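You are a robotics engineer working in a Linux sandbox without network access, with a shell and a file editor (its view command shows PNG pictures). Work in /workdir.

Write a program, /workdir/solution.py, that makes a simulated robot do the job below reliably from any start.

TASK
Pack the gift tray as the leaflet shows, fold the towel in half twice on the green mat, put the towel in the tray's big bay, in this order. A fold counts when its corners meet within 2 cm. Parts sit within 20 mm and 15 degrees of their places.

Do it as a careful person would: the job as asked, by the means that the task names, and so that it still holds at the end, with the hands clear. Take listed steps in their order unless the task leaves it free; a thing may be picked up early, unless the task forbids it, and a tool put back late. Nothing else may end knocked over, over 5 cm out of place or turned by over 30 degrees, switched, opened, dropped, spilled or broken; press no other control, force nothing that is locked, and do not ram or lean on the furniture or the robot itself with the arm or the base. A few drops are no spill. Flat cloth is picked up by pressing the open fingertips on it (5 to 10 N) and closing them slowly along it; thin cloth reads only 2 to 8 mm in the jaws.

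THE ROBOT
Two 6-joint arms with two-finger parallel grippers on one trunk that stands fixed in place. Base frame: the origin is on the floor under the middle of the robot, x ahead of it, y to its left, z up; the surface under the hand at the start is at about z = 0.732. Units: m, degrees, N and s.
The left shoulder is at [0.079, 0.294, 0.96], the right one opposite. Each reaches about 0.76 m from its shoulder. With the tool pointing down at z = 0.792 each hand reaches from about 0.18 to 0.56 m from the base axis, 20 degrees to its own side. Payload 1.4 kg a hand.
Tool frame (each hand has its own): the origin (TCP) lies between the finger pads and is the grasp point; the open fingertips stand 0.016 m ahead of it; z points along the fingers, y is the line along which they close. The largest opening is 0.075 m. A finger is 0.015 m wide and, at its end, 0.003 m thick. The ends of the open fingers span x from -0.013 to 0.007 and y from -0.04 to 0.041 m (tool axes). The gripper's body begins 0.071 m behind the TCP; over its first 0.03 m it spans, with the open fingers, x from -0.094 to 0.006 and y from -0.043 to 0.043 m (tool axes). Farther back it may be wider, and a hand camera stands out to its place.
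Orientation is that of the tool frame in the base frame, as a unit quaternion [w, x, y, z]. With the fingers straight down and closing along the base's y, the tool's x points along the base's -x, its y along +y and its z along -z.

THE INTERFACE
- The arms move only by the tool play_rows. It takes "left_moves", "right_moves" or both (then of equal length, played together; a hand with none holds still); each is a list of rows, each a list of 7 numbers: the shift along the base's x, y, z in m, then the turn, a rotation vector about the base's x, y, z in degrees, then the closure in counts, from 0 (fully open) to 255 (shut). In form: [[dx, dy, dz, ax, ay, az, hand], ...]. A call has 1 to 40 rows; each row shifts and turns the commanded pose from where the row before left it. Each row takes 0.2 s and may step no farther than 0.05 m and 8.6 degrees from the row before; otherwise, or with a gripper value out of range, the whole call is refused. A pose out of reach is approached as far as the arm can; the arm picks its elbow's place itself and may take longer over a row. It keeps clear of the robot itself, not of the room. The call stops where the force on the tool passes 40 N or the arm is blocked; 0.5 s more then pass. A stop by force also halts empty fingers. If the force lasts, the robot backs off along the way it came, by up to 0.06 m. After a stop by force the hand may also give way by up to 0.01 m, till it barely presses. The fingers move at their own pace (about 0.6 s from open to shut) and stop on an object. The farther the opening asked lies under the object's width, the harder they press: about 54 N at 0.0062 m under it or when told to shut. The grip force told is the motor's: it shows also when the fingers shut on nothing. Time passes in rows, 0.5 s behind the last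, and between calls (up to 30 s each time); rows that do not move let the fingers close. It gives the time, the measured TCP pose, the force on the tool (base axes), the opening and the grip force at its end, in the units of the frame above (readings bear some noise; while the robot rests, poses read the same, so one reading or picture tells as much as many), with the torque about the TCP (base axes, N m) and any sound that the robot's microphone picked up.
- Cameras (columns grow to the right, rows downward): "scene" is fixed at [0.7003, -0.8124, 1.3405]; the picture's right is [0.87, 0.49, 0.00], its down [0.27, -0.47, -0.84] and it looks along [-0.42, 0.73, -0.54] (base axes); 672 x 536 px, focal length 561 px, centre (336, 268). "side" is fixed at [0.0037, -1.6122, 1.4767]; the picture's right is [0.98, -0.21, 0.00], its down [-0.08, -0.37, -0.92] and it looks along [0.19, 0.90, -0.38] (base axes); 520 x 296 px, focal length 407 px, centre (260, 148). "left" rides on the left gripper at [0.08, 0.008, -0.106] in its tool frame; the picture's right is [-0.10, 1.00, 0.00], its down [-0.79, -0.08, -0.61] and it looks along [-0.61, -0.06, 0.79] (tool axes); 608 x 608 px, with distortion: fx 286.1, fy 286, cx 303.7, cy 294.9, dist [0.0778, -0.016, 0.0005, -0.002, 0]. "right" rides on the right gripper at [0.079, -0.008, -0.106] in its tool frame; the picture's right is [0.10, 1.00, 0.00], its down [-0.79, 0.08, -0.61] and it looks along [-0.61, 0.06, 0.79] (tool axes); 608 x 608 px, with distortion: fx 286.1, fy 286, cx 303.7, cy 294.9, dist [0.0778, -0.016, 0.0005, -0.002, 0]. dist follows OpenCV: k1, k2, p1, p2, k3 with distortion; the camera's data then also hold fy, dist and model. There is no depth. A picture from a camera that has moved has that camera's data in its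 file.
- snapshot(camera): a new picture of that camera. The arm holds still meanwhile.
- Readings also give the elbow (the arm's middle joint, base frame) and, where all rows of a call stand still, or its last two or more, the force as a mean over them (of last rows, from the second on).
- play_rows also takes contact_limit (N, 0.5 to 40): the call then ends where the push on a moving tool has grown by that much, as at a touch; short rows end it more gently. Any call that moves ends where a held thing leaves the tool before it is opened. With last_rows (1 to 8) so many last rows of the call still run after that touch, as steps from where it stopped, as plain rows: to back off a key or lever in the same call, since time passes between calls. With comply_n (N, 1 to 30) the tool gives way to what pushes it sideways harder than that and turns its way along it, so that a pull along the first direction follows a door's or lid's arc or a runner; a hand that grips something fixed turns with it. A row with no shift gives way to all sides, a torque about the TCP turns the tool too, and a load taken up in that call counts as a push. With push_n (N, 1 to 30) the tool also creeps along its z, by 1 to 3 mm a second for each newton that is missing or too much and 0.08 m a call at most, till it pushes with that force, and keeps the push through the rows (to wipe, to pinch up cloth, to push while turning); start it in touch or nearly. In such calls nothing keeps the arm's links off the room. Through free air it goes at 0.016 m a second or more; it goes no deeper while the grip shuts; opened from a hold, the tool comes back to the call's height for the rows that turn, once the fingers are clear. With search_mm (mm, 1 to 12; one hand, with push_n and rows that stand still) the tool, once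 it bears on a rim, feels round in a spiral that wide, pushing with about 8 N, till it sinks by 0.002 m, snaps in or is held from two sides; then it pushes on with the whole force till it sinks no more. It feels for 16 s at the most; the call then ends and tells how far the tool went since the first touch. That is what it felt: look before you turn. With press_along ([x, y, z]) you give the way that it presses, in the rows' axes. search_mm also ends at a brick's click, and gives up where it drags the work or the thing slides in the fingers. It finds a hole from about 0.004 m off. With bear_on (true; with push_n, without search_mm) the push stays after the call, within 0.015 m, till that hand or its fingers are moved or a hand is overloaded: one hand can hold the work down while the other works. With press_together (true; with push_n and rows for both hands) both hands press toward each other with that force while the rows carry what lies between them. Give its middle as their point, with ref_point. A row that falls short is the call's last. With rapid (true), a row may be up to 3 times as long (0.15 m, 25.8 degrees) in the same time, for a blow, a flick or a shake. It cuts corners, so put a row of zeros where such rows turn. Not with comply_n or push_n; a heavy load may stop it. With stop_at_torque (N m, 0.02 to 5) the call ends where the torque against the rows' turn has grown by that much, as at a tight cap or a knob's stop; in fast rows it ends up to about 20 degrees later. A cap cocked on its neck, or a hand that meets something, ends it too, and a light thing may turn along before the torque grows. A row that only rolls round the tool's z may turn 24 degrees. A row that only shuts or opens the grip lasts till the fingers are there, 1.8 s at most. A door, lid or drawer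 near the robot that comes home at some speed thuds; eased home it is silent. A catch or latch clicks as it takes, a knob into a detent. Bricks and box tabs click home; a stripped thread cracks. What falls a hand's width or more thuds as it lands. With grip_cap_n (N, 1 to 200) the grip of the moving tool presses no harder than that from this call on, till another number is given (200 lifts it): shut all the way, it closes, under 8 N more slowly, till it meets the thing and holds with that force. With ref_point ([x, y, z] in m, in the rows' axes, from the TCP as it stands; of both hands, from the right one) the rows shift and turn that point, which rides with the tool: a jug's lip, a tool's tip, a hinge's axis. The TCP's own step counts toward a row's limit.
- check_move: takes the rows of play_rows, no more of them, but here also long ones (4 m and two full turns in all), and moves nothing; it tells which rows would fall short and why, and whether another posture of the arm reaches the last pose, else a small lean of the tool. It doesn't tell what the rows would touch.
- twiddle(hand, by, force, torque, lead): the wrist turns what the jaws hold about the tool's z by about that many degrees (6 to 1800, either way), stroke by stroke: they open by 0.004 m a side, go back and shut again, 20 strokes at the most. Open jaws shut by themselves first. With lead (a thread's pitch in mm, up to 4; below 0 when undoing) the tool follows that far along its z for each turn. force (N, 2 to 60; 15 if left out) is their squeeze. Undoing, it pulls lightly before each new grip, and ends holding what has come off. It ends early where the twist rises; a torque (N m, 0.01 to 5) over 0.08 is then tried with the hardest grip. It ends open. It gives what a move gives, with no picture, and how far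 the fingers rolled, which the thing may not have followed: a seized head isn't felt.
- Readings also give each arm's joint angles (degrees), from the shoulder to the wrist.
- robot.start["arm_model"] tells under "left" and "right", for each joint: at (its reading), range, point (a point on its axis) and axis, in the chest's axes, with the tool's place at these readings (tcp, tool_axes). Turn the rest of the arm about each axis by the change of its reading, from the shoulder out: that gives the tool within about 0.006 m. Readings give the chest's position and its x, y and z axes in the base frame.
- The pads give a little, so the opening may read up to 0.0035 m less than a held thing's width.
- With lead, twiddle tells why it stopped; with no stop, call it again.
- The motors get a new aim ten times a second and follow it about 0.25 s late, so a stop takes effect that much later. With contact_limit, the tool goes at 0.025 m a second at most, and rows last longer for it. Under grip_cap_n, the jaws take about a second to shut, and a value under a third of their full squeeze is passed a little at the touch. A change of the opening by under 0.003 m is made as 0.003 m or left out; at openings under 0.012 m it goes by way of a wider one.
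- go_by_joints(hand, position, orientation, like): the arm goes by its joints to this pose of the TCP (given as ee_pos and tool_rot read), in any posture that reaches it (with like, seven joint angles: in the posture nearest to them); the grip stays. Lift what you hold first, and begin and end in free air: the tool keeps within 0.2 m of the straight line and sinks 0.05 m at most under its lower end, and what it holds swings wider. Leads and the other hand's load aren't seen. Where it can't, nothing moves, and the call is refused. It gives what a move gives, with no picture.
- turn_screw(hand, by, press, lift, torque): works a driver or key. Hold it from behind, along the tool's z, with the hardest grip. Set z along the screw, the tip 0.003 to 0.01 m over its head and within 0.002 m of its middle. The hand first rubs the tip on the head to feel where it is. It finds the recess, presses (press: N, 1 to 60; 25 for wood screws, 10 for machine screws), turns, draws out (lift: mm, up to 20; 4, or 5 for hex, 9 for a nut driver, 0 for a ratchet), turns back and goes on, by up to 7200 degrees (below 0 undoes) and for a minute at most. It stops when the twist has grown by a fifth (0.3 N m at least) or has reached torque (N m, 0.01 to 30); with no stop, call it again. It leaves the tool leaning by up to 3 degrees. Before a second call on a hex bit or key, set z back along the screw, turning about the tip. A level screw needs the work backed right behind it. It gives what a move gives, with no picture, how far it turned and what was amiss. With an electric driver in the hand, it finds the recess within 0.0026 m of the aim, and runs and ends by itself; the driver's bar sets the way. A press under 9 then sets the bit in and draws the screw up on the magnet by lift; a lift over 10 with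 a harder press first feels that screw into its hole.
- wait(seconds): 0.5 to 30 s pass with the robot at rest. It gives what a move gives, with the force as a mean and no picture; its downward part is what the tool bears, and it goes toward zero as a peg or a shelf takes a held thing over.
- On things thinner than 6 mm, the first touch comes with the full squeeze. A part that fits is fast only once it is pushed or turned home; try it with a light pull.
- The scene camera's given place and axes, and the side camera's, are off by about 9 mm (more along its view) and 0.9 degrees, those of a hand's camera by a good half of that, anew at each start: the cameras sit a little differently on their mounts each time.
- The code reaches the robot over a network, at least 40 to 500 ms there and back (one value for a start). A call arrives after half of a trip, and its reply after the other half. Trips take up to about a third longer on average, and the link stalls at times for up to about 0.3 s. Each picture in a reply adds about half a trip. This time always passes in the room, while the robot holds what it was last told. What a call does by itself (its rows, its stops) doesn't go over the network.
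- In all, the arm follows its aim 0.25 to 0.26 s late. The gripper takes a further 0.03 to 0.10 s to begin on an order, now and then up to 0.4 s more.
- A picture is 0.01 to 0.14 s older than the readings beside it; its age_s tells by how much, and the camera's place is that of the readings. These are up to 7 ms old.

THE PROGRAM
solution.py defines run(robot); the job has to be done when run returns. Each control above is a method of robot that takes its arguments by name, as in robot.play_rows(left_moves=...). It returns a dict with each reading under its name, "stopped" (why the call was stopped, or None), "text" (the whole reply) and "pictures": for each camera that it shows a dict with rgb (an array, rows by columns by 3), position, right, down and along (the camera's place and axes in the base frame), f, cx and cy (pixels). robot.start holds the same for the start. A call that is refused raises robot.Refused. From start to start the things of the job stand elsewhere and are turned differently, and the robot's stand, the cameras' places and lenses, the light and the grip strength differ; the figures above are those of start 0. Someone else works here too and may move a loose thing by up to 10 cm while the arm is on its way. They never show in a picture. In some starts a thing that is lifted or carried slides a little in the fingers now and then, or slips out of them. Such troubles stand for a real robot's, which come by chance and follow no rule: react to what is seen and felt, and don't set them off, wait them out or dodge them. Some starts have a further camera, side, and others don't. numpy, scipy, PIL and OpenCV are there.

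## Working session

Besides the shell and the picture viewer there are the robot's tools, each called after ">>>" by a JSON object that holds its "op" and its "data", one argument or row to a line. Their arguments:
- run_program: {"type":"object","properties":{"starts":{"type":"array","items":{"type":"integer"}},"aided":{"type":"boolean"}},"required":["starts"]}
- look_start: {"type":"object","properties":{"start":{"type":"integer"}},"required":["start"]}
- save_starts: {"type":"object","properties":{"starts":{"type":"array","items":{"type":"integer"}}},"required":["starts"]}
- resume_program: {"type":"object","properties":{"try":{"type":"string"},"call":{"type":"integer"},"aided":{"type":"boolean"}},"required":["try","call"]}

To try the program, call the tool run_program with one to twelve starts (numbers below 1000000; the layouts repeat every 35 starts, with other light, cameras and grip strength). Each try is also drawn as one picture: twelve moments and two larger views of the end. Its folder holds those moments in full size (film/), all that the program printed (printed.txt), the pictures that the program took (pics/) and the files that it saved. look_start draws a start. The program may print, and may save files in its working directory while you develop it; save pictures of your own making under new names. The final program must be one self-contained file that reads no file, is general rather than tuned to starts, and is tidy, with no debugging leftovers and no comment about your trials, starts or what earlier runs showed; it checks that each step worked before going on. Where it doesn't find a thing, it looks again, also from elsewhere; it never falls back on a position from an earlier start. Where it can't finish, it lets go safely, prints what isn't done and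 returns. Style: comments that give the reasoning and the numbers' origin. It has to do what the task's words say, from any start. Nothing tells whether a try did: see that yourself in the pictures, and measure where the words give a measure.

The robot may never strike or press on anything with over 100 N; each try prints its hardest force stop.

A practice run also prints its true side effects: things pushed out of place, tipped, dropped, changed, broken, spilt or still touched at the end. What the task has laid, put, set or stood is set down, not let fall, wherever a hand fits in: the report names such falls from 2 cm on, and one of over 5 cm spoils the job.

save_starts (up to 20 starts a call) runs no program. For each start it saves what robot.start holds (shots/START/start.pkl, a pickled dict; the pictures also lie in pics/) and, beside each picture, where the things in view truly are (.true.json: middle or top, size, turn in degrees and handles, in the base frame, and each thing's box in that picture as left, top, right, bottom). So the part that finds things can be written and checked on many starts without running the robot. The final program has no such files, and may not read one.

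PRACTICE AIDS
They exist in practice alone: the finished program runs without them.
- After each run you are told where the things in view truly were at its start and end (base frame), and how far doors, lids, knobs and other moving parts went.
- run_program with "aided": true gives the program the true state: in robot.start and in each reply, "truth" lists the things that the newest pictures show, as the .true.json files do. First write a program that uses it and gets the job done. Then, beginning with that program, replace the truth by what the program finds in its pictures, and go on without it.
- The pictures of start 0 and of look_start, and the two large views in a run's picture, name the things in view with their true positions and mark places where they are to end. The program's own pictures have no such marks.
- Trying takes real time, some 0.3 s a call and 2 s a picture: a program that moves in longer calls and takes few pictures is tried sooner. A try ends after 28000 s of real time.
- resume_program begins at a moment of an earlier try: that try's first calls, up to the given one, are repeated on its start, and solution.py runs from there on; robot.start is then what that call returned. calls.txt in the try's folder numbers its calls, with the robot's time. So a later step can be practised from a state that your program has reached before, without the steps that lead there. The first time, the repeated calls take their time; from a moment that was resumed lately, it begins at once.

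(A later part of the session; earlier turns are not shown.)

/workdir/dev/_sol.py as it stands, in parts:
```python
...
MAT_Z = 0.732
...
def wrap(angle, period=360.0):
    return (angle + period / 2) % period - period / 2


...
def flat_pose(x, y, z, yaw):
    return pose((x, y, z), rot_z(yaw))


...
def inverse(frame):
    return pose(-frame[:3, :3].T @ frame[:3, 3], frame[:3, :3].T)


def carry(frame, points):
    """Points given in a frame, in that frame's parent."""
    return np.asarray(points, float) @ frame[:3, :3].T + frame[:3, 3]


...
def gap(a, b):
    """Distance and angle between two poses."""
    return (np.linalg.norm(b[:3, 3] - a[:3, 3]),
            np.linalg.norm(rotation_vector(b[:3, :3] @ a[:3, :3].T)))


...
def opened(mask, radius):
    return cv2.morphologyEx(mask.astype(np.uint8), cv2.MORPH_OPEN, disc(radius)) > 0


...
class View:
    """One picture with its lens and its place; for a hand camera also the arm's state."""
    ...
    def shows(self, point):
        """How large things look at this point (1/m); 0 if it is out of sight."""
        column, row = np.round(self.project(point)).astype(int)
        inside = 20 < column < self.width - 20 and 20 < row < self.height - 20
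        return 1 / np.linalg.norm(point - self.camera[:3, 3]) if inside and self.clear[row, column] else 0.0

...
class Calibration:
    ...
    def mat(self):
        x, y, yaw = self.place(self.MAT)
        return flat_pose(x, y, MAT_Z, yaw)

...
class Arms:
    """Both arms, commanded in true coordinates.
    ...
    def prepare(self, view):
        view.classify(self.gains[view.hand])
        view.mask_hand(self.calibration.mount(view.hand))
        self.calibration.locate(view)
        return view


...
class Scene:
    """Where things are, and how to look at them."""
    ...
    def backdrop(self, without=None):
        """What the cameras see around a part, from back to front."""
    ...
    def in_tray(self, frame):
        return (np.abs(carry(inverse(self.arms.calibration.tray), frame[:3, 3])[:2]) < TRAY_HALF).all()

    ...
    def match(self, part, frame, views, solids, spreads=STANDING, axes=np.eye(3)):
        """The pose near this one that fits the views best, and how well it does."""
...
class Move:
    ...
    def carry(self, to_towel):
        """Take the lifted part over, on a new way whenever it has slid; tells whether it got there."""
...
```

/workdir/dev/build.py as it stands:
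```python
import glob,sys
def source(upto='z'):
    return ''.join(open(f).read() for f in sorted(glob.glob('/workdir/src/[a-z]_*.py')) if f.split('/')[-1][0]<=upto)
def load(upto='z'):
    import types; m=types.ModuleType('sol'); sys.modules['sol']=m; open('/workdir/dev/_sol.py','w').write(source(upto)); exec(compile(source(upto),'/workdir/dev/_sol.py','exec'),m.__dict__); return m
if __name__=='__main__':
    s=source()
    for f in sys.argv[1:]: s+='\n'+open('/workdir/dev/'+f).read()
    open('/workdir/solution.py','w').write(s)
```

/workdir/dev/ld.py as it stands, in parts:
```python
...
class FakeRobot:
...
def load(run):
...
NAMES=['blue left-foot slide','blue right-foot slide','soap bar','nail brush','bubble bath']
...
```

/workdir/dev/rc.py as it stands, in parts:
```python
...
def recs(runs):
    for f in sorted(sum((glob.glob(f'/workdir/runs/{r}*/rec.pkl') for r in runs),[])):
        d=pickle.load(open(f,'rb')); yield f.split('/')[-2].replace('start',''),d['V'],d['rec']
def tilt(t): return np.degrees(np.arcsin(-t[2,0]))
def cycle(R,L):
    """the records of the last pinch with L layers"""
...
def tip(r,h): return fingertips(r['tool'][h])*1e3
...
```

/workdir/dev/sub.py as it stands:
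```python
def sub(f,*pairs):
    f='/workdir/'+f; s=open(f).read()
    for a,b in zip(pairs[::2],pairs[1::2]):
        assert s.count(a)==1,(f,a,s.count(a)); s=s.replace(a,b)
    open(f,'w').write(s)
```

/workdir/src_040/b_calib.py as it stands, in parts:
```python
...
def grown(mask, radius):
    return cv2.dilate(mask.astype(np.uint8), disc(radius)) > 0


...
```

View /workdir/pics/m.png

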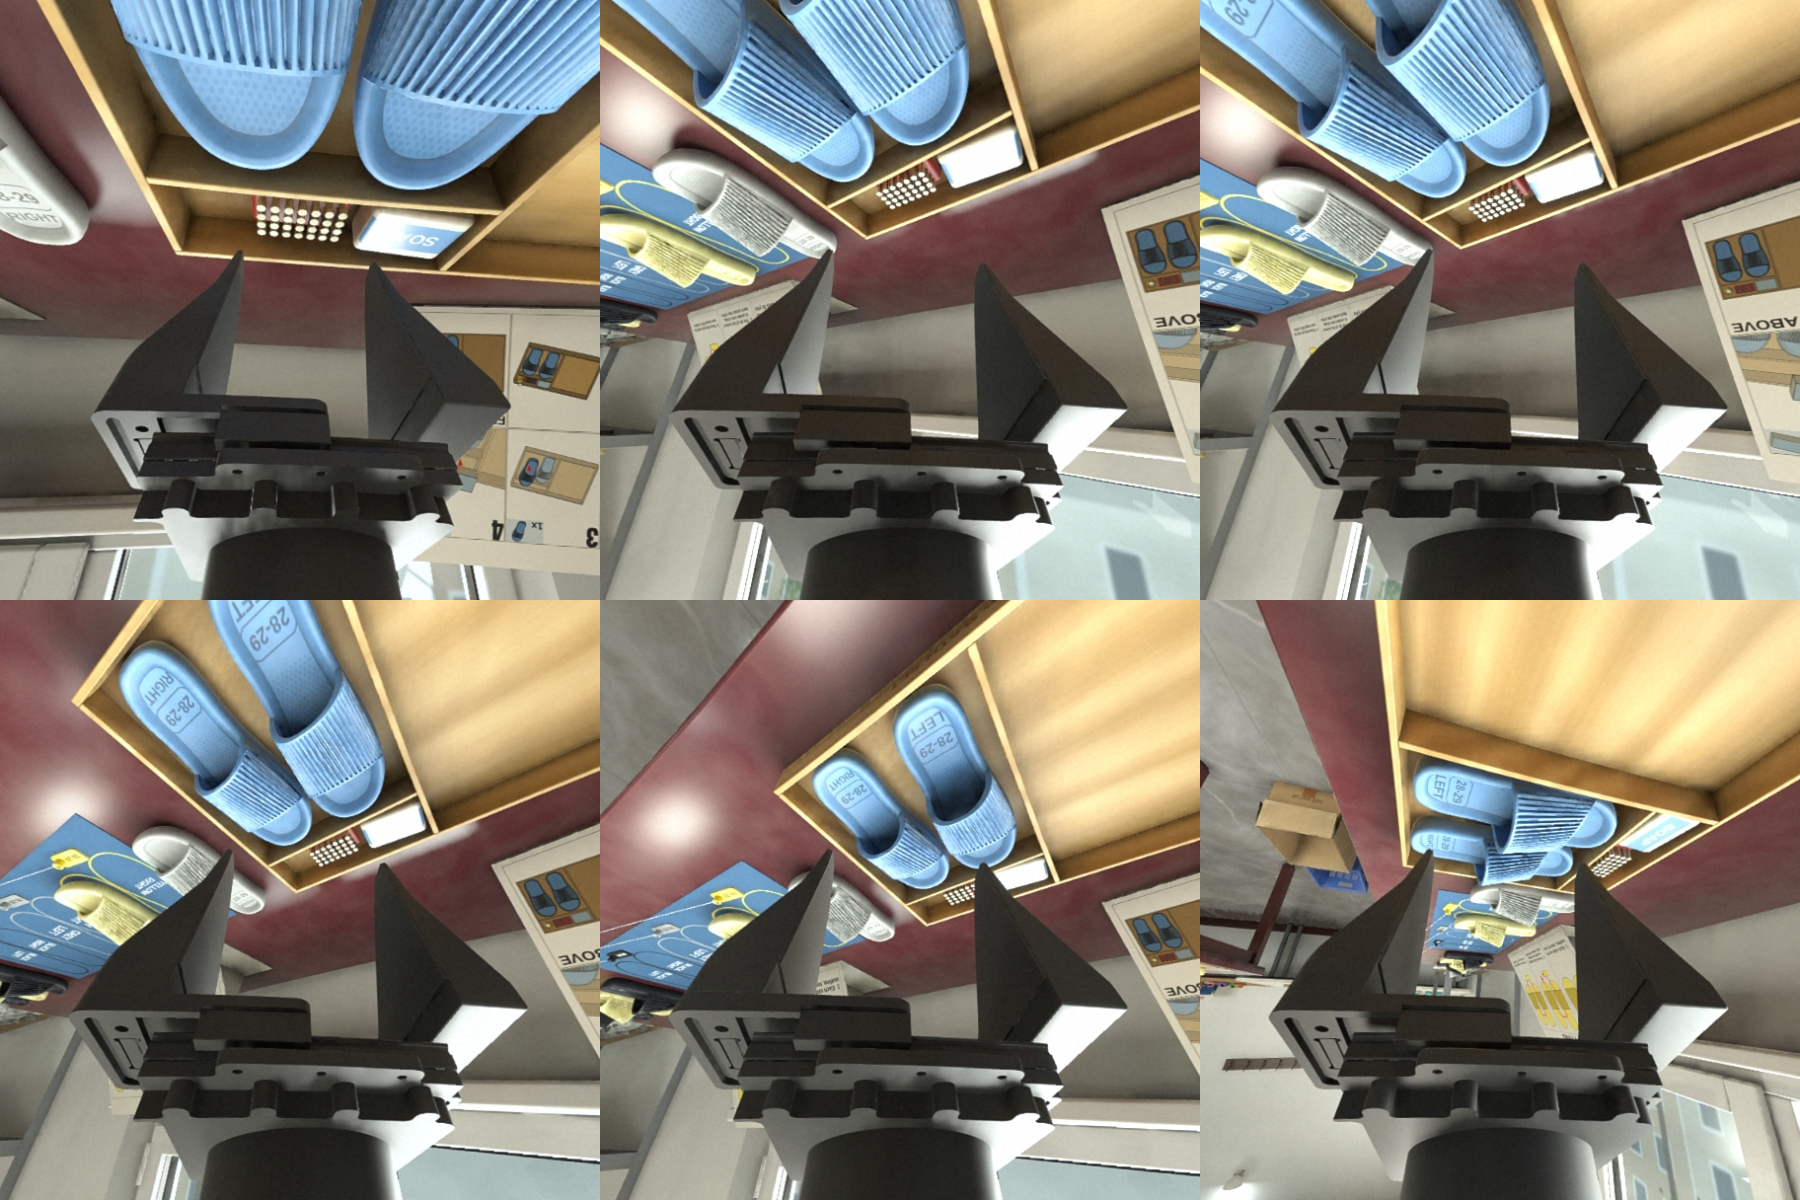

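```bash
cd /workdir && cat src/b_calib.py
```

```text
# ---------------------------------------------------------------------------------------------
# Pictures
# ---------------------------------------------------------------------------------------------

def sample(image, pixels):
    """Bilinear values of an image at a two-dimensional array of pixel positions."""
    pixels = pixels.astype(np.float32)
    return cv2.remap(image, pixels[..., 0], pixels[..., 1], cv2.INTER_LINEAR,
                     borderMode=cv2.BORDER_CONSTANT)


def disc(radius):
    return cv2.getStructuringElement(cv2.MORPH_ELLIPSE, (2 * radius + 1, 2 * radius + 1))


def grown(mask, radius):
    return cv2.dilate(mask.astype(np.uint8), disc(radius)) > 0


def opened(mask, radius):
    return cv2.morphologyEx(mask.astype(np.uint8), cv2.MORPH_OPEN, disc(radius)) > 0


def fill_hull(image, pixels, value):
    hull = cv2.convexHull(np.round(np.clip(pixels, -3e4, 3e4) * 16).astype(np.int32))
    cv2.fillConvexPoly(image, hull, value, cv2.LINE_8, 4)


def outline_points(colours, inside, outside, least_area):
    """Points, to a fraction of a pixel, where a region of one kind borders on another."""
    inside = opened(inside, 1).astype(np.uint8)
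    height, width = inside.shape
    steps = np.arange(-4, 4.01, 0.5)
    found = [np.zeros((0, 2))]
    for contour in cv2.findContours(inside, cv2.RETR_LIST, cv2.CHAIN_APPROX_NONE)[0]:
        if cv2.contourArea(contour) < least_area:
            continue
        points = contour[:, 0].astype(float)
        along = unit(np.roll(points, -5, 0) - np.roll(points, 5, 0))
        points, normals = points[::3], np.c_[-along[::3, 1], along[::3, 0]]
        keep = (points.min(1) > 7) & (points[:, 0] < width - 8) & (points[:, 1] < height - 8)
        beside = np.round(points + 5 * normals).astype(int)
        keep[keep] = outside[beside[keep, 1], beside[keep, 0]]
        points, normals = points[keep], normals[keep]
        if not len(points):
            continue
        # The edge lies where the share of the inner colour along the normal adds up to.
        values = sample(colours, points[:, None] + normals[:, None] * steps[:, None])
        outer = values[:, -2:].mean(1)
        step = values[:, :2].mean(1) - outer
        share = np.einsum("nkc,nc->nk", values - outer[:, None], step)
        share = np.clip(share / ((step ** 2).sum(1)[:, None] + 1e-6), 0, 1)
        found.append(points + normals * (share.sum(1) * 0.5 - 4.25)[:, None])
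    return np.vstack(found)


class View:
    """One picture with its lens and its place; for a hand camera also the arm's state."""

    def __init__(self, picture, hand=None, joints=None, slack=None, opening=None):
        self.rgb = picture["rgb"]
        self.height, self.width = self.rgb.shape[:2]
        self.focus = np.array([picture["f"], picture.get("fy", picture["f"])], float)
        self.centre = np.array([picture["cx"], picture["cy"]], float)
        self.distortion = np.array(picture.get("dist", np.zeros(5)), float)
        u, _, v = np.linalg.svd(np.array([picture[k] for k in ("right", "down", "along")]).T)
        self.camera = pose(picture["position"], u @ v)
        self.hand, self.joints, self.slack, self.opening = hand, joints, slack, opening
        self.tool = None
        self.clear = np.ones((self.height, self.width), bool)    # not hidden by the own hand

    def classify(self, gains):
        """Sort the pixels by colour shares, which shade and exposure leave alone."""
        smooth = cv2.GaussianBlur(self.rgb.astype(np.float32), (0, 0), 1.0)
        colours, burnt = smooth * gains.astype(np.float32) + 4, smooth > 245     # 4 calms the dark pixels
        self.colours = np.where(burnt, colours.max(2, keepdims=True), colours)      # white stays white
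        self.brightness = self.colours.sum(2)
        self.shares = self.colours / self.brightness[..., None]
        self.steps = np.hypot(*np.gradient(np.log(self.brightness)))      # per pixel
        r, g, b = np.moveaxis(self.shares, 2, 0)
        self.green = (g - r > 0.04) & (g - b > 0.02)
        wood = (g - b > 0.075) & (r - g > 0.035) & (g - b < 0.14 + 0.6 * (r - g))
        # With its red burnt out, wood turns cream, and then cannot be told from the soap.
        self.cream = grown(self.rgb[..., 0] > 240, 1) & (g - b > 0.025) & (g - b < 0.16) & ~wood
        self.wood = wood | self.cream
        self.table = (r - g > 0.05) & (g - b < 0.045)
        self.blue = (b - r > 0.07) & (b > g)

    def pixels_of(self, local):
        """Pixels of points in the camera's frame; those behind it land far outside."""
        x, y = np.moveaxis(local[..., :2] / np.maximum(local[..., 2:], 1e-4), -1, 0)
        k1, k2, p1, p2, k3 = self.distortion
        r2 = np.minimum(x * x + y * y, 2.6)      # the lens model ends at the picture's corners
        radial = 1 + r2 * (k1 + r2 * (k2 + r2 * k3))
        xc, yc = np.clip(x, -1.6, 1.6), np.clip(y, -1.6, 1.6)
        bent = np.stack([x * radial + 2 * p1 * xc * yc + p2 * (r2 + 2 * xc * xc),
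                         y * radial + p1 * (r2 + 2 * yc * yc) + 2 * p2 * xc * yc], -1)
        return bent * self.focus + self.centre

    def project(self, points):
        return self.pixels_of((np.asarray(points, float) - self.camera[:3, 3]) @ self.camera[:3, :3])

    def depths(self, points):
        return (np.asarray(points, float) - self.camera[:3, 3]) @ self.camera[:3, 2]

    def shows(self, point):
        """How large things look at this point (1/m); 0 if it is out of sight."""
        column, row = np.round(self.project(point)).astype(int)
        inside = 20 < column < self.width - 20 and 20 < row < self.height - 20
        return 1 / np.linalg.norm(point - self.camera[:3, 3]) if inside and self.clear[row, column] else 0.0

    def rays(self, pixels):
        """Directions through pixels, in the camera's frame, scaled to a depth of 1."""
        pixels = np.asarray(pixels, float).reshape(-1, 2)
        rays = np.c_[(pixels - self.centre) / self.focus, np.ones(len(pixels))]
        for _ in range(6):
            rays[:, :2] += (pixels - self.pixels_of(rays)) / self.focus / 1.1
        return rays

    def on_plane(self, pixels, z):
        rays = self.rays(pixels) @ self.camera[:3, :3].T
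        depth = (z - self.camera[2, 3]) / np.minimum(rays[:, 2:], -1e-3)
        return self.camera[:3, 3] + rays * depth

    def mask_hand(self, mount):
        """Mark what the fingers and the gripper's body hide."""
        hidden = np.zeros((self.height, self.width), np.uint8)
        to_camera = inverse(mount)
        for side in (-1, 1):
            finger = self.pixels_of(carry(to_camera, finger_points(self.opening, side)))
            for first in range(0, len(finger) - 1, 3):
                fill_hull(hidden, finger[first:first + 4].reshape(-1, 2), 1)
        # Everything below the fingers' bases in the picture is the gripper, or of no use.
        edge = [(FINGER_NEAR_X, y, -0.053) for y in np.linspace(-0.11, 0.11, 12)]
        below = np.vstack([self.pixels_of(carry(to_camera, edge)),
                           [(2 * self.width, 2 * self.height), (-self.width, 2 * self.height)]])
        cv2.fillPoly(hidden, [np.round(below).astype(np.int32)], 1)
        self.clear = ~grown(hidden, 3)

    def fixture_edges(self):
        """Rays along the outlines of the mat and of the tray."""
        table = self.table & self.clear
        mat = outline_points(self.colours, self.green & self.clear, table, 300)
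        tray = outline_points(self.colours, self.wood & self.clear,
                              table | (self.green & self.clear), 3000)
        return self.rays(mat), self.rays(tray)


class Grid:
    """A map of the table top as an array with x along its rows and y along its columns."""

    def __init__(self, low, high, cell):
        self.low, self.cell = np.array(low, float), cell
        xs, ys = (np.arange(a, b, cell) for a, b in zip(low, high))
        self.points = np.stack(np.meshgrid(xs, ys, indexing="ij"), -1)
        self.shape = self.points.shape[:2]

    def lookup(self, view, z):
        """The pixel of every cell at height z."""
        return view.project(np.dstack([self.points, np.full(self.shape, z)]))

    def gather(self, views, z, layer):
        """Per cell, the sum over the views of layer(view) where the cell is in sight."""
        return sum(sample((layer(view) * view.clear).astype(np.float32), self.lookup(view, z))
                   for view in views)

    def index(self, points):
        cells = np.round((np.asarray(points)[..., :2] - self.low) / self.cell).astype(int)
        return (np.clip(cells[..., 0], 0, self.shape[0] - 1),
                np.clip(cells[..., 1], 0, self.shape[1] - 1))

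    def local(self, frame):
        """The cells' x and y in a frame that lies flat."""
        return (self.points - frame[:2, 3]) @ frame[:2, :2]


TABLE_GRID = Grid((0.0, -0.95), (1.0, 0.85), 0.005)


def find_rectangle(evidence, half, yaws=range(-88, 92, 4)):
    """The place (x, y, yaw) of a rectangle of known size with most evidence in it, least around."""
    border = 0.025
    reach = int(np.linalg.norm(half + border) / TABLE_GRID.cell) + 1
    offsets = np.stack(np.mgrid[-reach:reach + 1, -reach:reach + 1], -1) * TABLE_GRID.cell
    best = (-math.inf, None)
    for yaw in yaws:
        outside = (np.abs(offsets @ rot_z(yaw)[:2, :2]) - half).max(-1)
        inside, around = outside <= 0, (outside > 0) & (outside <= border)
        score = cv2.filter2D(np.clip(evidence, -1, 1).astype(np.float32), -1,
                             (inside / inside.sum() - around / around.sum() / 2).astype(np.float32),
                             borderType=cv2.BORDER_CONSTANT)
        cell = np.unravel_index(score.argmax(), score.shape)
        if score[cell] > best[0]:
            best = (score[cell], np.append(TABLE_GRID.points[cell], yaw))
    return best[1]


# ---------------------------------------------------------------------------------------------
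# Calibration
# ---------------------------------------------------------------------------------------------

# Per arm: joint offsets (degrees), sag (degrees per N m), turn (degrees) and shift (mm) of its
# base, turn and shift of the camera on its mount. Typical values and spreads of this robot:
OFFSET, SAG, BASE_TURN, BASE_SHIFT = slice(0, 6), slice(6, 12), slice(12, 15), slice(15, 18)
MOUNT_TURN, MOUNT_SHIFT, MOUNT = slice(18, 21), slice(21, 24), slice(18, 24)
ARM_TYPICAL = np.array([0] * 6 + [0, 0.04, 0.1, 0.65, 1.0, 0] + [0, -0.8, 0] + [0] * 9, float)
ARM_SPREAD = np.array([0.8, 1.2, 1.2, 2.5, 2.0, 1.2] + [0.01, 0.08, 0.15, 0.5, 0.6, 0.5]
                      + [0.3, 0.5, 0.3] + [8, 4, 4] + [0.6] * 3 + [5, 5, 9], float)
BACKLASH = np.array([0.12, 0.07, 0.03, 0.02, 0.04, 0.03])    # degrees that a joint trails
JOINT_SCATTER = 0.06    # degrees per joint that this model leaves unexplained
EDGE_NOISE = 1.2        # px; far above the scatter, as neighbouring edge points err together


def nominal_mount(hand):
    """The hand camera's pose in the tool frame, as the robot's description gives it."""
    side = MIRROR[hand]
    along = unit(np.array([-0.609, 0.060 * side, 0.791]))
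    right = unit(np.cross(along, np.cross([0.098 * side, 0.995, 0.0], along)))
    return pose((0.0795, -0.0077 * side, -0.1063), np.c_[right, np.cross(along, right), along])


def moved_mount(hand, change):
    mount = nominal_mount(hand)
    return pose(mount[:3, 3] + change[3:] * 1e-3, rotation(change[:3]) @ mount[:3, :3])


def fit_mount(hand, views):
    """Find the camera on its mount from the outline of the open fingers in its own pictures.

    Averaged over the views, the background is a coloured blur and the fingers stay dark grey.
    Returns the mount's turn and shift, and their covariance.
    """
    view = views[0]
    image = np.mean([3 * v.colours.max(2) - 2 * v.colours.min(2) for v in views], axis=0)
    image = np.log(image).astype(np.float32)
    starts, ends = [], []
    for side in (-1, 1):
        finger = finger_points(OPEN, side)
        # Round the silhouette: up the near outer edge, over the tip, down the far inner edge.
        line = np.vstack([finger[10::-1, 0], finger[:1, 3], finger[:7, 2]])[::side]
        for a, b in zip(line, line[1:]):
            count = 1 + int(np.linalg.norm(b - a) / 0.002)
            starts += [a + (b - a) * (k + 0.4) / count for k in range(count)]
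            ends += [a + (b - a) * (k + 0.6) / count for k in range(count)]

    def outline(change):
        to_camera = inverse(moved_mount(hand, change))
        a, b = (view.pixels_of(carry(to_camera, points)) for points in (starts, ends))
        along = unit(b - a)
        return (a + b) / 2, np.c_[-along[:, 1], along[:, 0]]

    def contrast(shift):
        points, normals = outline(np.r_[0, 0, 0, shift])
        values = sample(image, points[:, None] + normals[:, None] * np.array([[-4], [4]]))
        return np.clip(values[:, 1] - values[:, 0], -0.5, 0.5).mean()

    # The mount is mostly off along the view, so search that way farthest.
    axes = nominal_mount(hand)[:3, :3]
    shifts = itertools.product(np.arange(-15, 16, 2.5), np.arange(-15, 16, 2.5), range(-28, 29, 4))
    change = np.r_[0, 0, 0, max((axes @ shift for shift in shifts), key=contrast)]
    prior = np.diag(ARM_SPREAD[MOUNT] ** -2)
    for reach in (7, 5, 3, 2, 2):
        points, normals = outline(change)
        steps = np.arange(-reach, reach + 0.01, 0.5)
        rise = np.diff(np.exp(sample(image, points[:, None] + normals[:, None] * steps[:, None])))
        weights = np.maximum(rise - 0.4 * rise.max(1, keepdims=True), 0) + 1e-9
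        misses = weights @ (steps[1:] - 0.25) / weights.sum(1)
        slopes = np.array([((outline(change + 0.01 * e)[0] - points) * normals).sum(1) / 0.01
                           for e in np.eye(6)]).T
        trust = 1 / (1 + (2 * misses / reach) ** 2) / 2.0 ** 2
        information = slopes.T @ (slopes * trust[:, None]) + prior
        change = change + np.linalg.solve(information, slopes.T @ (trust * misses) - prior @ change)
    return change, np.linalg.inv(information)


def outline_misses(camera, rays, place, half, heights):
    """By how many pixels rays pass outside the silhouette of an upright box at (x, y, yaw)."""
    rays = rays @ camera[:3, :3].T
    sides = []
    for z in heights:
        depth = (z - camera[2, 3]) / np.minimum(rays[:, 2:], -1e-3)
        local = (camera[:2, 3] + rays[:, :2] * depth - place[:2]) @ rot_z(place[2])[:2, :2]
        sides.append(np.c_[local - half, -local - half] / depth)
    return 286 * np.min(sides, axis=0).max(1)


class Calibration:
    """What is known of both arms' errors and of where the mat and the tray lie.

    Every picture that shows their outlines refines it, as in a Kalman filter.
    """
    ARM = {"left": slice(0, 24), "right": slice(24, 48)}
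    MAT, TRAY = slice(48, 51), slice(51, 54)      # x and y in mm, yaw in degrees

    def __init__(self):
        self.state = np.r_[ARM_TYPICAL, ARM_TYPICAL, np.zeros(6)]
        self.covariance = np.diag(np.r_[ARM_SPREAD, ARM_SPREAD, [40, 40, 8] * 2] ** 2)

    def place(self, which):
        return self.state[which] * (1e-3, 1e-3, 1)

    @property
    def mat(self):
        x, y, yaw = self.place(self.MAT)
        return flat_pose(x, y, MAT_Z, yaw)

    @property
    def tray(self):
        x, y, yaw = self.place(self.TRAY)
        return flat_pose(x, y, TRAY_FLOOR_Z, yaw)

    def reset(self, which, values, covariance):
        self.state[which] = values
        self.covariance[which, :] = self.covariance[:, which] = 0
        self.covariance[which, which] = covariance

    def set_mount(self, hand, change, covariance):
        first = self.ARM[hand].start
        self.reset(slice(first + MOUNT.start, first + MOUNT.stop), change, covariance)

    def mount(self, hand):
        return moved_mount(hand, self.state[self.ARM[hand]][MOUNT])

    def base(self, hand):
        errors = self.state[self.ARM[hand]]
        turn = rotation(errors[BASE_TURN])
        return pose(ARM_BASE[hand] - turn @ ARM_BASE[hand] + errors[BASE_SHIFT] * 1e-3, turn)

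    def joint_errors(self, hand, joints):
        errors = self.state[self.ARM[hand]]
        return errors[OFFSET] + errors[SAG] * gravity_torques(*arm_chain(hand, joints))

    def true_tool(self, hand, joints, slack=0.0):
        """Where the tool truly is at these joint readings."""
        true_joints = joints + self.joint_errors(hand, joints) + slack
        return self.base(hand) @ arm_chain(hand, true_joints)[0]

    def rough_joints(self, hand, tools):
        """For an array of tool poses, the joint readings, leaving out the arm's sag."""
        return solve_arm(hand, inverse(self.base(hand)) @ tools) - self.state[self.ARM[hand]][OFFSET]

    def joints_for(self, hand, tool):
        """The joint readings at which the tool truly has this pose; NaN if it is out of reach."""
        joints = self.rough_joints(hand, tool)
        if np.isnan(joints).any():
            return joints
        return joints - self.state[self.ARM[hand]][SAG] * gravity_torques(*arm_chain(hand, joints))

    def locate(self, view, scatter=0.0):
        view.tool = self.true_tool(view.hand, view.joints, view.slack + scatter)
        view.camera = view.tool @ self.mount(view.hand)

    def camera_slopes(self, view):
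        """How each error of the arm turns (degrees) and shifts (mm) the view's camera."""
        chain = arm_chain(view.hand, view.joints)

        def turns(axes, points):
            return np.c_[axes, np.cross(axes, view.camera[:3, 3] - points) * math.radians(1e3)].T

        def shifts(axes):
            return np.c_[np.zeros((3, 3)), axes].T

        joints, tool = turns(chain[2], chain[1]), view.tool[:3, :3].T
        return np.hstack([joints, joints * gravity_torques(*chain),
                          turns(np.eye(3), ARM_BASE[view.hand]), shifts(np.eye(3)),
                          turns(tool, view.camera[:3, 3]), shifts(tool)])

    def misses(self, view, edges, change=np.zeros(12)):
        """Misses of the mat's and the tray's outline, after a change of camera and places."""
        camera = pose(view.camera[:3, 3] + change[3:6] * 1e-3,
                      rotation(change[:3]) @ view.camera[:3, :3])
        mat, tray = (self.place(which) + step * (1e-3, 1e-3, 1)
                     for which, step in ((self.MAT, change[6:9]), (self.TRAY, change[9:])))
        return (outline_misses(camera, edges[0], mat, MAT_HALF, [MAT_Z]),
                outline_misses(camera, edges[1], tray, TRAY_HALF, [TABLE_Z, TRAY_TOP_Z]))

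    def refine(self, views, tolerances, with_tray=True, expected=None):
        """Fit the state to the outlines in the views, with ever tighter tolerances (px).

        The state is expected to be as it is, unless told otherwise. Returns the remaining misses
        on the mat and on the tray.
        """
        edges = [(mat, tray if with_tray else tray[:0]) for mat, tray in map(View.fixture_edges, views)]
        size = len(self.state)
        estimate = np.r_[self.state, np.zeros(6 * len(views))]
        before = estimate if expected is None else np.r_[expected, estimate[size:]]
        prior = np.eye(len(before)) / JOINT_SCATTER ** 2
        prior[:size, :size] = np.linalg.inv(self.covariance)
        for tolerance in tolerances:
            information, pull = prior.copy(), prior @ (before - estimate)
            for k, view in enumerate(views):
                own = slice(size + 6 * k, size + 6 * k + 6)
                self.locate(view, estimate[own])
                misses = np.concatenate(self.misses(view, edges[k]))
                slopes = np.array([np.concatenate(self.misses(view, edges[k], 0.01 * e)) - misses
                                   for e in np.eye(12)]).T / 0.01
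                trust = 1 / (1 + (misses / tolerance) ** 2) ** 2
                trust /= max(EDGE_NOISE, tolerance / 2) ** 2
                link = np.zeros((12, len(before)))
                link[:6, self.ARM[view.hand]] = self.camera_slopes(view)
                link[:6, own] = link[:6, self.ARM[view.hand]][:, OFFSET]
                link[6:, self.MAT.start:size] = np.eye(6)
                information += link.T @ (slopes.T @ (slopes * trust[:, None])) @ link
                pull -= link.T @ (slopes.T @ (trust * misses))
            estimate = estimate + np.linalg.solve(information, pull)
            self.state = estimate[:size].copy()
        self.covariance = np.linalg.inv(information)[:size, :size]
        for k, view in enumerate(views):
            self.locate(view, estimate[size + 6 * k:size + 6 * k + 6])
        misses = [self.misses(view, edge) for view, edge in zip(views, edges)]
        return [np.abs(np.concatenate(kind)) for kind in zip(*misses)]
```

```bash
cd /workdir/dev && cat > t_cr.py <<'E'
from ld import *
import sol,glob
for run in sys.argv[1:] if (sys:=__import__('sys')) else 0:
    d=pickle.load(open(f'/workdir/runs/{run}/log.pkl','rb')); arms=Arms(FakeRobot(d['log'][0]['read'])); arms.gains=d['gains']; sc=Scene(arms); print(run)
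    for e in d['log']:
        if 'state' not in e or 'poses' not in e: continue
        arms.calibration.state=e['state']; T=e['truth'] and {t['name']:t for t in e['truth']}; m=d['T']['green mat']; G=arms.calibration.mat@inverse(flat_pose(*m['top'][:2],MAT_Z,wrap(m['yaw']+90,180)))
        v=None
        for p in sc.parts: p.pose=e['poses'][p.name]
        for p,n in list(zip(sc.parts,NAMES))[2:]:
            if not T or n not in T or T[n]['centre'][2]>.773 or (n!='bubble bath' and T[n]['centre'][2]>.75): continue
            F=G@flat_pose(*T[n]['centre'][:2],T[n]['foot_top_z'][0],T[n]['yaw'])
            if not sc.in_tray(F) or e['opening']<.05 and p.name!='bottle': continue
            if v is None: v=arms.prepare(View(e['pic'],e['cam'],e['joints'],e['slack'],e['opening'])); v.camera=e['camera']; cream=v.cream
            if v.shows(carry(F,p.middle))<3: continue
            txt=[]
            for r in (None,0,4,7):
                v.cream=cream&False if r is None else cream if r==0 else opened(cream,r)
                M=sc.match(p,F,[v],sc.backdrop(p)); txt.append('%2.0f q%.2f s%.2f'%(gap(F,M.pose)[0]*1e3,M.quality,M.seen))
            print('  ',e['n'],'%-6s'%p.name,*txt,sep=' | ')
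E
python3 t_cr.py 041_start25 041_start31 041_start52 041_start50 2>&1 | awk 'NR<=150'
```

```text
041_start25
   | 179 | soap   |  6 q0.95 s0.81 |  6 q0.95 s0.75 |  6 q0.95 s0.81 |  6 q0.95 s0.81
   | 181 | soap   |  2 q0.68 s0.85 |  2 q0.67 s0.78 |  2 q0.68 s0.85 |  2 q0.68 s0.85
   | 232 | soap   |  3 q0.85 s0.69 |  3 q0.85 s0.65 |  3 q0.85 s0.69 |  3 q0.85 s0.69
   | 241 | soap   |  3 q0.82 s0.68 |  3 q0.81 s0.66 |  3 q0.82 s0.68 |  3 q0.82 s0.68
   | 241 | brush  |  2 q0.46 s0.59 | 11 q0.25 s0.20 |  2 q0.46 s0.59 |  2 q0.46 s0.59
   | 245 | soap   |  3 q0.84 s0.79 |  3 q0.83 s0.74 |  3 q0.84 s0.79 |  3 q0.84 s0.79
   | 245 | brush  |  2 q0.42 s0.66 |  4 q0.23 s0.35 |  2 q0.42 s0.66 |  2 q0.42 s0.66
   | 247 | soap   |  3 q0.91 s0.74 |  3 q0.90 s0.69 |  3 q0.91 s0.74 |  3 q0.91 s0.74
   | 247 | brush  |  3 q0.40 s0.62 |  4 q0.15 s0.31 |  3 q0.40 s0.62 |  3 q0.40 s0.62
   | 249 | soap   |  4 q0.88 s0.80 |  4 q0.88 s0.77 |  4 q0.88 s0.80 |  4 q0.88 s0.80
   | 253 | soap   |  2 q0.97 s0.49 |  2 q0.97 s0.44 |  2 q0.97 s0.49 |  2 q0.97 s0.49
041_start31
   | 183 | soap   |  4 q0.99 s0.74 |  4 q0.98 s0.72 |  4 q0.99 s0.74 |  4 q0.99 s0.74
   | 186 | soap   |  3 q0.75 s0.81 |  3 q0.74 s0.76 |  3 q0.75 s0.81 |  3 q0.75 s0.81
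   | 224 | soap   |  3 q0.92 s0.71 |  3 q0.92 s0.66 |  3 q0.92 s0.71 |  3 q0.92 s0.71
   | 234 | soap   |  2 q0.86 s0.71 |  2 q0.85 s0.66 |  2 q0.86 s0.71 |  2 q0.86 s0.71
   | 234 | brush  |  2 q0.30 s0.65 | 11 q0.32 s0.33 |  2 q0.30 s0.65 |  2 q0.30 s0.65
   | 237 | soap   |  3 q0.95 s0.70 |  3 q0.95 s0.65 |  3 q0.95 s0.70 |  3 q0.95 s0.70
   | 237 | brush  |  1 q0.40 s0.64 |  1 q0.25 s0.43 |  1 q0.40 s0.64 |  1 q0.40 s0.64
   | 239 | soap   |  4 q0.91 s0.73 |  4 q0.90 s0.69 |  4 q0.91 s0.73 |  4 q0.91 s0.73
   | 239 | brush  |  1 q0.35 s0.65 |  1 q0.23 s0.49 |  1 q0.35 s0.65 |  1 q0.35 s0.65
   | 241 | soap   |  2 q0.89 s0.84 |  2 q0.89 s0.80 |  2 q0.89 s0.84 |  2 q0.89 s0.84
   | 241 | brush  |  2 q0.60 s0.84 |  4 q0.56 s0.54 |  2 q0.60 s0.84 |  2 q0.60 s0.84
   | 290 | bottle |  1 q0.58 s0.95 |  1 q0.60 s0.91 |  1 q0.60 s0.93 |  1 q0.58 s0.95
   | 293 | brush  |  1 q0.42 s1.00 |  1 q0.37 s0.85 |  1 q0.42 s1.00 |  1 q0.42 s1.00
   | 293 | bottle |  1 q0.49 s0.94 |  0 q0.54 s0.85 |  0 q0.53 s0.88 |  1 q0.49 s0.94
   | 295 | soap   |  5 q0.92 s0.73 |  5 q0.92 s0.68 |  5 q0.92 s0.73 |  5 q0.92 s0.73
   | 295 | brush  |  1 q0.57 s1.00 |  0 q0.53 s0.86 |  1 q0.57 s1.00 |  1 q0.57 s1.00
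   | 295 | bottle |  2 q0.63 s1.00 |  2 q0.73 s0.83 |  2 q0.70 s0.91 |  2 q0.63 s1.00
041_start52
   | 176 | soap   |  3 q0.99 s0.75 |  2 q0.99 s0.68 |  3 q0.99 s0.75 |  3 q0.99 s0.75
   | 179 | soap   |  2 q0.77 s1.00 |  3 q0.74 s0.91 |  2 q0.77 s1.00 |  2 q0.77 s1.00
   | 231 | soap   |  4 q0.85 s0.96 |  4 q0.85 s0.88 |  4 q0.85 s0.96 |  4 q0.85 s0.96
   | 231 | brush  |  2 q0.63 s0.95 |  2 q0.49 s0.51 |  2 q0.63 s0.95 |  2 q0.63 s0.95
   | 233 | soap   |  4 q0.85 s0.96 |  4 q0.84 s0.89 |  4 q0.85 s0.96 |  4 q0.85 s0.96
   | 233 | brush  |  2 q0.55 s0.96 |  2 q0.39 s0.56 |  2 q0.55 s0.96 |  2 q0.55 s0.96
   | 235 | soap   |  4 q0.94 s0.69 |  3 q0.95 s0.57 |  4 q0.94 s0.65 |  4 q0.94 s0.69
   | 235 | brush  |  4 q0.37 s0.69 |  4 q0.14 s0.31 |  4 q0.37 s0.69 |  4 q0.37 s0.69
   | 280 | bottle |  1 q0.69 s0.98 |  1 q0.70 s0.94 |  1 q0.69 s0.98 |  1 q0.69 s0.98
   | 283 | brush  |  2 q0.43 s0.83 |  2 q0.21 s0.51 |  2 q0.43 s0.83 |  2 q0.43 s0.83
   | 283 | bottle |  2 q0.61 s0.93 |  2 q0.66 s0.81 |  2 q0.66 s0.87 |  2 q0.61 s0.93
   | 285 | soap   |  6 q0.93 s0.79 |  6 q0.93 s0.72 |  6 q0.93 s0.79 |  6 q0.93 s0.79
   | 285 | brush  |  2 q0.61 s1.00 |  2 q0.49 s0.66 |  2 q0.61 s1.00 |  2 q0.61 s1.00
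   | 285 | bottle |  2 q0.67 s1.00 |  2 q0.85 s0.76 |  2 q0.80 s0.85 |  2 q0.67 s1.00
041_start50
   | 177 | soap   |  3 q0.78 s0.79 |  3 q0.78 s0.79 |  3 q0.78 s0.79 |  3 q0.78 s0.79
   | 180 | soap   |  3 q0.48 s0.88 |  3 q0.48 s0.88 |  3 q0.48 s0.88 |  3 q0.48 s0.88
   | 220 | soap   |  2 q0.74 s0.75 |  2 q0.74 s0.75 |  2 q0.74 s0.75 |  2 q0.74 s0.75
   | 229 | soap   |  2 q0.66 s0.73 |  2 q0.60 s0.63 |  2 q0.66 s0.73 |  2 q0.66 s0.73
   | 229 | brush  |  3 q0.38 s0.65 | 12 q0.47 s0.35 |  3 q0.38 s0.65 |  3 q0.38 s0.65
   | 233 | soap   |  3 q0.69 s0.76 |  3 q0.68 s0.73 |  3 q0.69 s0.76 |  3 q0.69 s0.76
   | 233 | brush  |  2 q0.46 s0.69 |  2 q0.41 s0.63 |  2 q0.46 s0.69 |  2 q0.46 s0.69
   | 235 | soap   |  2 q0.76 s0.88 |  2 q0.72 s0.74 |  2 q0.74 s0.82 |  2 q0.76 s0.88
   | 235 | brush  |  2 q0.71 s0.79 |  2 q0.61 s0.51 |  2 q0.71 s0.79 |  2 q0.71 s0.79
   | 280 | bottle |  1 q0.83 s0.96 |  1 q0.83 s0.96 |  1 q0.83 s0.96 |  1 q0.83 s0.96
   | 282 | soap   |  2 q0.68 s0.79 |  2 q0.67 s0.74 |  2 q0.68 s0.79 |  2 q0.68 s0.79
   | 282 | brush  | 14 q-0.00 s0.72 | 14 q0.00 s0.73 | 14 q-0.00 s0.72 | 14 q-0.00 s0.72
   | 282 | bottle |  2 q0.84 s0.88 |  2 q0.84 s0.88 |  2 q0.84 s0.88 |  2 q0.84 s0.88
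   | 284 | soap   |  3 q0.77 s0.88 |  3 q0.76 s0.82 |  3 q0.77 s0.88 |  3 q0.77 s0.88
   | 284 | brush  |  2 q0.86 s1.00 |  2 q0.85 s0.86 |  2 q0.86 s1.00 |  2 q0.86 s1.00
   | 284 | bottle |  2 q0.79 s1.00 |  2 q0.79 s1.00 |  2 q0.79 s1.00 |  2 q0.79 s1.00
```

```bash
cd /workdir/dev && python3 - <<'E'
from sub import sub
sub('src/b_calib.py','''        # With its red burnt out, wood turns cream, and then cannot be told from the soap.
        self.cream = grown(self.rgb[..., 0] > 240, 1) & (g - b > 0.025) & (g - b < 0.16) & ~wood
        self.wood = wood | self.cream
''','''        # With its red burnt out, wood turns cream, and then cannot be told from the soap. Specks of
        # cream, up to 12 pixels wide, may be the tips of the brush's bristles.
        cream = grown(self.rgb[..., 0] > 240, 1) & (g - b > 0.025) & (g - b < 0.16) & ~wood
        self.wood, self.cream = wood | cream, opened(cream, 6)
''')
E
cat > t_w.py <<'E'
from rc import *
rows=[]
for n,V,R in recs(sys.argv[1:]):
    c=cycle(R,1)
    if not c: continue
    ini,pin,lan,fin=(c[k]['truth']*1e3 for k in('measured','pinched','landed','after'))
    for b,t,h in zip((0,3),(1,2),('right','left')):
        ok=c['pinched']['ok'][h]
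        if not isinstance(ok,tuple): continue
        P,S,A=(tip(c[k],h) for k in('pressed','shut','landed')); w=(-1,1 if h=='left' else -1)
        rows.append((h[0],round(c['pinched']['w'][h]*1e3,1),round(c['pinched']['G'][h]),'shut',round(c['shut']['w'][h]*1e3,1),'slide',round(pin[b,0]-ini[b,0]),'inj',round(262-1e3*(ok[1][0]-c['landed']['seen'][w][0])),'flap',round(A[0]-fin[t,0]),'res',round(fin[t,0]-fin[b,0]),'tilt',round(tilt(c['pressed']['tool'][h])),'bite',round(np.interp(P[1],ini[[1,2],1],ini[[1,2],0])-P[0]+c['pressed']['w'][h]*500),n))
for r in sorted(rows): print(*r)
E
python3 t_w.py 039 040 041
```

```text
l 2.0 59 shut 6.2 slide 10 inj 10 flap 12 res -3 tilt 20 bite 18 041_50
l 2.1 52 shut 6.0 slide 9 inj 8 flap 10 res -2 tilt 28 bite 19 041_31
l 2.2 50 shut 5.5 slide 7 inj 9 flap 12 res 2 tilt 20 bite 22 040_180
l 2.2 52 shut 4.8 slide 8 inj 9 flap 10 res 1 tilt 24 bite 20 040_182
l 2.2 54 shut 2.4 slide 4 inj 11 flap 1 res 4 tilt 16 bite 18 039_140
l 2.2 59 shut 2.2 slide 14 inj 13 flap 11 res 1 tilt 40 bite 20 039_159
l 2.3 50 shut 12.5 slide 6 inj 5 flap 10 res 3 tilt 20 bite 20 039_145
l 2.3 52 shut 6.6 slide 9 inj 8 flap 13 res -2 tilt 8 bite 19 039_152
l 2.3 53 shut 17.6 slide 7 inj 9 flap 11 res -4 tilt 16 bite 19 041_29
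l 2.3 54 shut 2.3 slide 7 inj 10 flap 10 res -3 tilt 12 bite 21 039_142
l 2.3 54 shut 5.7 slide 7 inj 8 flap 10 res 0 tilt 12 bite 20 039_141
l 2.3 54 shut 6.2 slide 8 inj 9 flap 11 res -3 tilt 8 bite 19 040_177
l 2.4 47 shut 6.6 slide 7 inj 8 flap 5 res -1 tilt 40 bite 20 040_193
l 2.5 50 shut 5.7 slide 9 inj 10 flap 15 res -6 tilt 32 bite 20 041_18
l 2.5 50 shut 16.7 slide 11 inj 11 flap 34 res -25 tilt 8 bite 19 041_11
l 2.5 52 shut 5.3 slide 10 inj 10 flap 11 res -3 tilt 8 bite 18 040_187
l 2.5 60 shut 2.5 slide 25 inj 22 flap 17 res 3 tilt 40 bite 17 040_194
l 2.6 14 shut 3.5 slide 8 inj 10 flap 9 res 1 tilt 12 bite 20 040_176
l 2.6 50 shut 5.7 slide 23 inj 18 flap 25 res -5 tilt 40 bite 16 039_161
l 2.7 51 shut 2.7 slide 6 inj 13 flap 9 res 0 tilt 8 bite 18 039_143
l 2.8 54 shut 14.6 slide 22 inj 24 flap 32 res -12 tilt 8 bite 22 041_0
l 2.8 57 shut 3.0 slide 22 inj 23 flap 25 res -11 tilt 8 bite 21 041_52
l 3.2 50 shut 3.4 slide 14 inj 17 flap 33 res -16 tilt 40 bite 21 039_158
l 3.2 54 shut 3.2 slide 22 inj 23 flap 27 res -16 tilt 8 bite 22 040_175
l 3.5 8 shut 14.9 slide 12 inj 14 flap 13 res -3 tilt 8 bite 21 040_209
l 3.5 52 shut 3.5 slide 15 inj 20 flap 26 res -9 tilt 24 bite 22 039_147
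l 3.6 51 shut 3.6 slide 15 inj 25 flap 32 res -20 tilt 8 bite 24 040_178
l 4.4 6 shut 4.8 slide 19 inj 17 flap 22 res -11 tilt 44 bite 19 041_21
r 2.2 52 shut 2.2 slide 8 inj 11 flap 4 res -7 tilt 28 bite 18 040_182
r 2.2 60 shut 2.2 slide 15 inj 13 flap 3 res -1 tilt 45 bite 17 039_159
r 2.3 50 shut 12.9 slide 10 inj 13 flap 2 res -3 tilt 36 bite 19 039_145
r 2.3 51 shut 2.3 slide 13 inj 16 flap 2 res 2 tilt 45 bite 19 039_161
r 2.3 52 shut 2.3 slide 6 inj 13 flap 3 res -4 tilt 32 bite 23 039_152
r 2.3 53 shut 14.7 slide 8 inj 11 flap 0 res -2 tilt 36 bite 22 041_29
r 2.4 46 shut 2.4 slide 8 inj 12 flap 5 res -5 tilt 28 bite 21 039_147
r 2.4 51 shut 2.4 slide 8 inj 11 flap -3 res -6 tilt 12 bite 20 040_178
r 2.4 52 shut 2.4 slide 8 inj 13 flap 5 res -3 tilt 32 bite 21 041_31
r 2.4 59 shut 2.4 slide 8 inj 13 flap 5 res -2 tilt 32 bite 23 041_50
r 2.5 44 shut 2.7 slide 13 inj 20 flap 15 res -4 tilt 32 bite 21 039_158
r 2.5 50 shut 2.6 slide 11 inj 15 flap 3 res -2 tilt 37 bite 20 040_180
r 2.5 50 shut 14.6 slide 8 inj 13 flap -2 res -5 tilt 8 bite 20 041_11
r 2.5 51 shut 2.7 slide 4 inj 19 flap 2 res -11 tilt 8 bite 24 039_143
r 2.5 51 shut 5.0 slide 9 inj 12 flap 5 res -3 tilt 32 bite 20 041_18
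r 2.5 51 shut 14.9 slide 4 inj 9 flap 2 res -6 tilt 8 bite 20 041_0
r 2.5 52 shut 6.0 slide 5 inj 16 flap 7 res -6 tilt 32 bite 23 040_187
r 2.5 54 shut 2.5 slide 3 inj 18 flap 9 res -2 tilt 25 bite 22 039_142
r 2.5 54 shut 2.5 slide 6 inj 11 flap 5 res -4 tilt 8 bite 21 040_175
r 2.5 54 shut 5.5 slide 6 inj 9 flap 2 res 0 tilt 8 bite 20 039_141
r 2.5 57 shut 2.5 slide 5 inj 15 flap 4 res 0 tilt 8 bite 23 041_52
r 2.5 60 shut 2.5 slide 15 inj 15 flap 3 res 1 tilt 45 bite 16 040_194
r 2.6 49 shut 2.7 slide 10 inj 16 flap 12 res -7 tilt 32 bite 21 040_193
r 2.7 51 shut 2.7 slide 10 inj 15 flap 3 res -2 tilt 24 bite 20 040_177
r 3.0 6 shut 15.4 slide 7 inj 14 flap 0 res -4 tilt -12 bite 22 040_209
r 3.1 7 shut 3.5 slide 17 inj 15 flap 3 res -1 tilt 45 bite 15 041_21
r 3.5 6 shut 4.4 slide 8 inj 11 flap -1 res 1 tilt 8 bite 18 040_176
r 3.8 7 shut 5.0 slide 9 inj 23 flap 11 res -11 tilt 8 bite 26 039_140
```

```bash
cd /workdir && for s in 0 11; do grep -n -A60 "^F2" runs/041_start$s/out.txt | cut -c1-220 | grep -v "^[0-9]*-#[0-9]* t" ; done
```

```text
523:F2 [[-6, -6], [-1, -4], [10, -5]] 16
524-hanging_pose  [-92.5, -332.0, 203.3] z [ 0.    0.09 -1.  ] y [-1.    0.01  0.  ] 
525-hanging_pose  [-92.5, -332.0, 148.3] z [ 0.    0.09 -1.  ] y [-1.    0.01  0.  ] 
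526-hanging_pose  [32.6, -357.3, 31.3] z [-0.17  0.09 -0.98] y [-0.98 -0.01  0.17] 
527-pinch_pose right [-108.0, -13.5, 7.6] z [-0.01  0.18 -0.98] y [-0.06  0.98  0.18] 0
528-hanging_pose  [-109.3, 47.5, 75.3] z [ 0.09  0.01 -1.  ] y [-0.06  1.    0.  ] 
529-hanging_pose  [-109.3, 47.5, 205.3] z [ 0.09  0.01 -1.  ] y [-0.06  1.    0.  ] 
531-#406 snap right idx 108 (1.6)
541-PINCH 4 [0.0112] {'right': np.float64(41.3)} corners [[-146.0, -44.5]]
542-#416 snap right idx 109 (1.7)
544-#418 snap right idx 110 (1.6)
545-!LEFT BEHIND
548-#421 snap right idx 111 (1.6)
553-#426 snap left idx 112 (1.5)
556-#429 snap right idx 113 (1.4)
557-MEASURED 4 [-85.  44.] 6.0 [[-141.4, -53.0], [-160.4, 128.0], [-8.8, -47.1], [-36.9, 143.5]]
558-TOWEL m4 [[-139, -51, 3], [-130, -48, 8], [-139, -46, 13], [-126, -52, 19]] c1-c0 [9, 3] c2-c3 [-13, 6] c2-c0 [0, 5] c3-c0 [13, -1]
559-pinch_pose right [-104.7, -19.2, 7.6] z [-0.02  0.18 -0.98] y [-0.1   0.98  0.18] 0
560-hanging_pose  [-108.1, 41.8, 75.3] z [ 0.09  0.01 -1.  ] y [-0.1  1.   0. ] 
561-hanging_pose  [-108.1, 41.8, 205.3] z [ 0.09  0.01 -1.  ] y [-0.1  1.   0. ] 
563-#431 snap right idx 114 (1.4)
573-PINCH 4 [0.0102] {'right': np.float64(39.6)} corners [[-141.4, -53.0]]
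574-#441 snap right idx 115 (1.8)
576-#443 snap right idx 116 (1.7)
582-#449 snap right idx 117 (1.6)
457:F2 [[-5, -9], [-4, -4], [22, 2]] 29
458-hanging_pose  [-92.3, -332.4, 203.3] z [ 0.    0.09 -1.  ] y [-1.  0.  0.] 
459-hanging_pose  [-92.3, -332.4, 148.3] z [ 0.    0.09 -1.  ] y [-1.  0.  0.] 
460-hanging_pose  [32.7, -357.7, 31.3] z [-0.17  0.09 -0.98] y [-0.98 -0.02  0.17] 
461-pinch_pose right [-98.3, -106.6, 7.6] z [-0.01  0.18 -0.98] y [-0.07  0.98  0.18] 0
462-hanging_pose  [-99.8, -45.6, 75.3] z [ 0.09  0.01 -1.  ] y [-0.07  1.    0.  ] 
463-hanging_pose  [-99.8, -45.6, 205.3] z [ 0.09  0.01 -1.  ] y [-0.07  1.    0.  ] 
465-#355 snap right idx 95 (1.6)
475-PINCH 4 [0.0118] {'right': np.float64(40.6)} corners [[-135.9, -139.7]]
476-#365 snap right idx 96 (2.8)
478-#367 snap right idx 97 (3.4)
479-!LEFT BEHIND
482-#370 snap right idx 98 (3.0)
487-#375 snap left idx 99 (1.9)
490-#378 snap right idx 100 (1.5)
491-MEASURED 4 [-79. -48.] 10.3 [[-130.0, -141.6], [-164.8, 27.7], [3.3, -128.5], [-30.3, 59.5]]
492-TOWEL m4 [[-132, -139, 3], [-128, -140, 9], [-131, -141, 14], [-115, -126, 27]] c1-c0 [4, -1] c2-c3 [-16, -15] c2-c0 [1, -2] c3-c0 [17, 13]
493-pinch_pose right [-96.2, -104.2, 7.6] z [-0.03  0.18 -0.98] y [-0.17  0.97  0.18] 0
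494-hanging_pose  [-104.1, -43.6, 75.3] z [ 0.09  0.02 -1.  ] y [-0.18  0.98  0.  ] 
495-hanging_pose  [-104.1, -43.6, 205.3] z [ 0.09  0.02 -1.  ] y [-0.18  0.98  0.  ] 
497-#380 snap right idx 101 (1.5)
507-PINCH 4 [0.0124] {'right': np.float64(40.4)} corners [[-130.0, -141.6]]
508-#390 snap right idx 102 (3.7)
510-#392 snap right idx 103 (3.0)
516-#398 snap right idx 104 (3.0)
```

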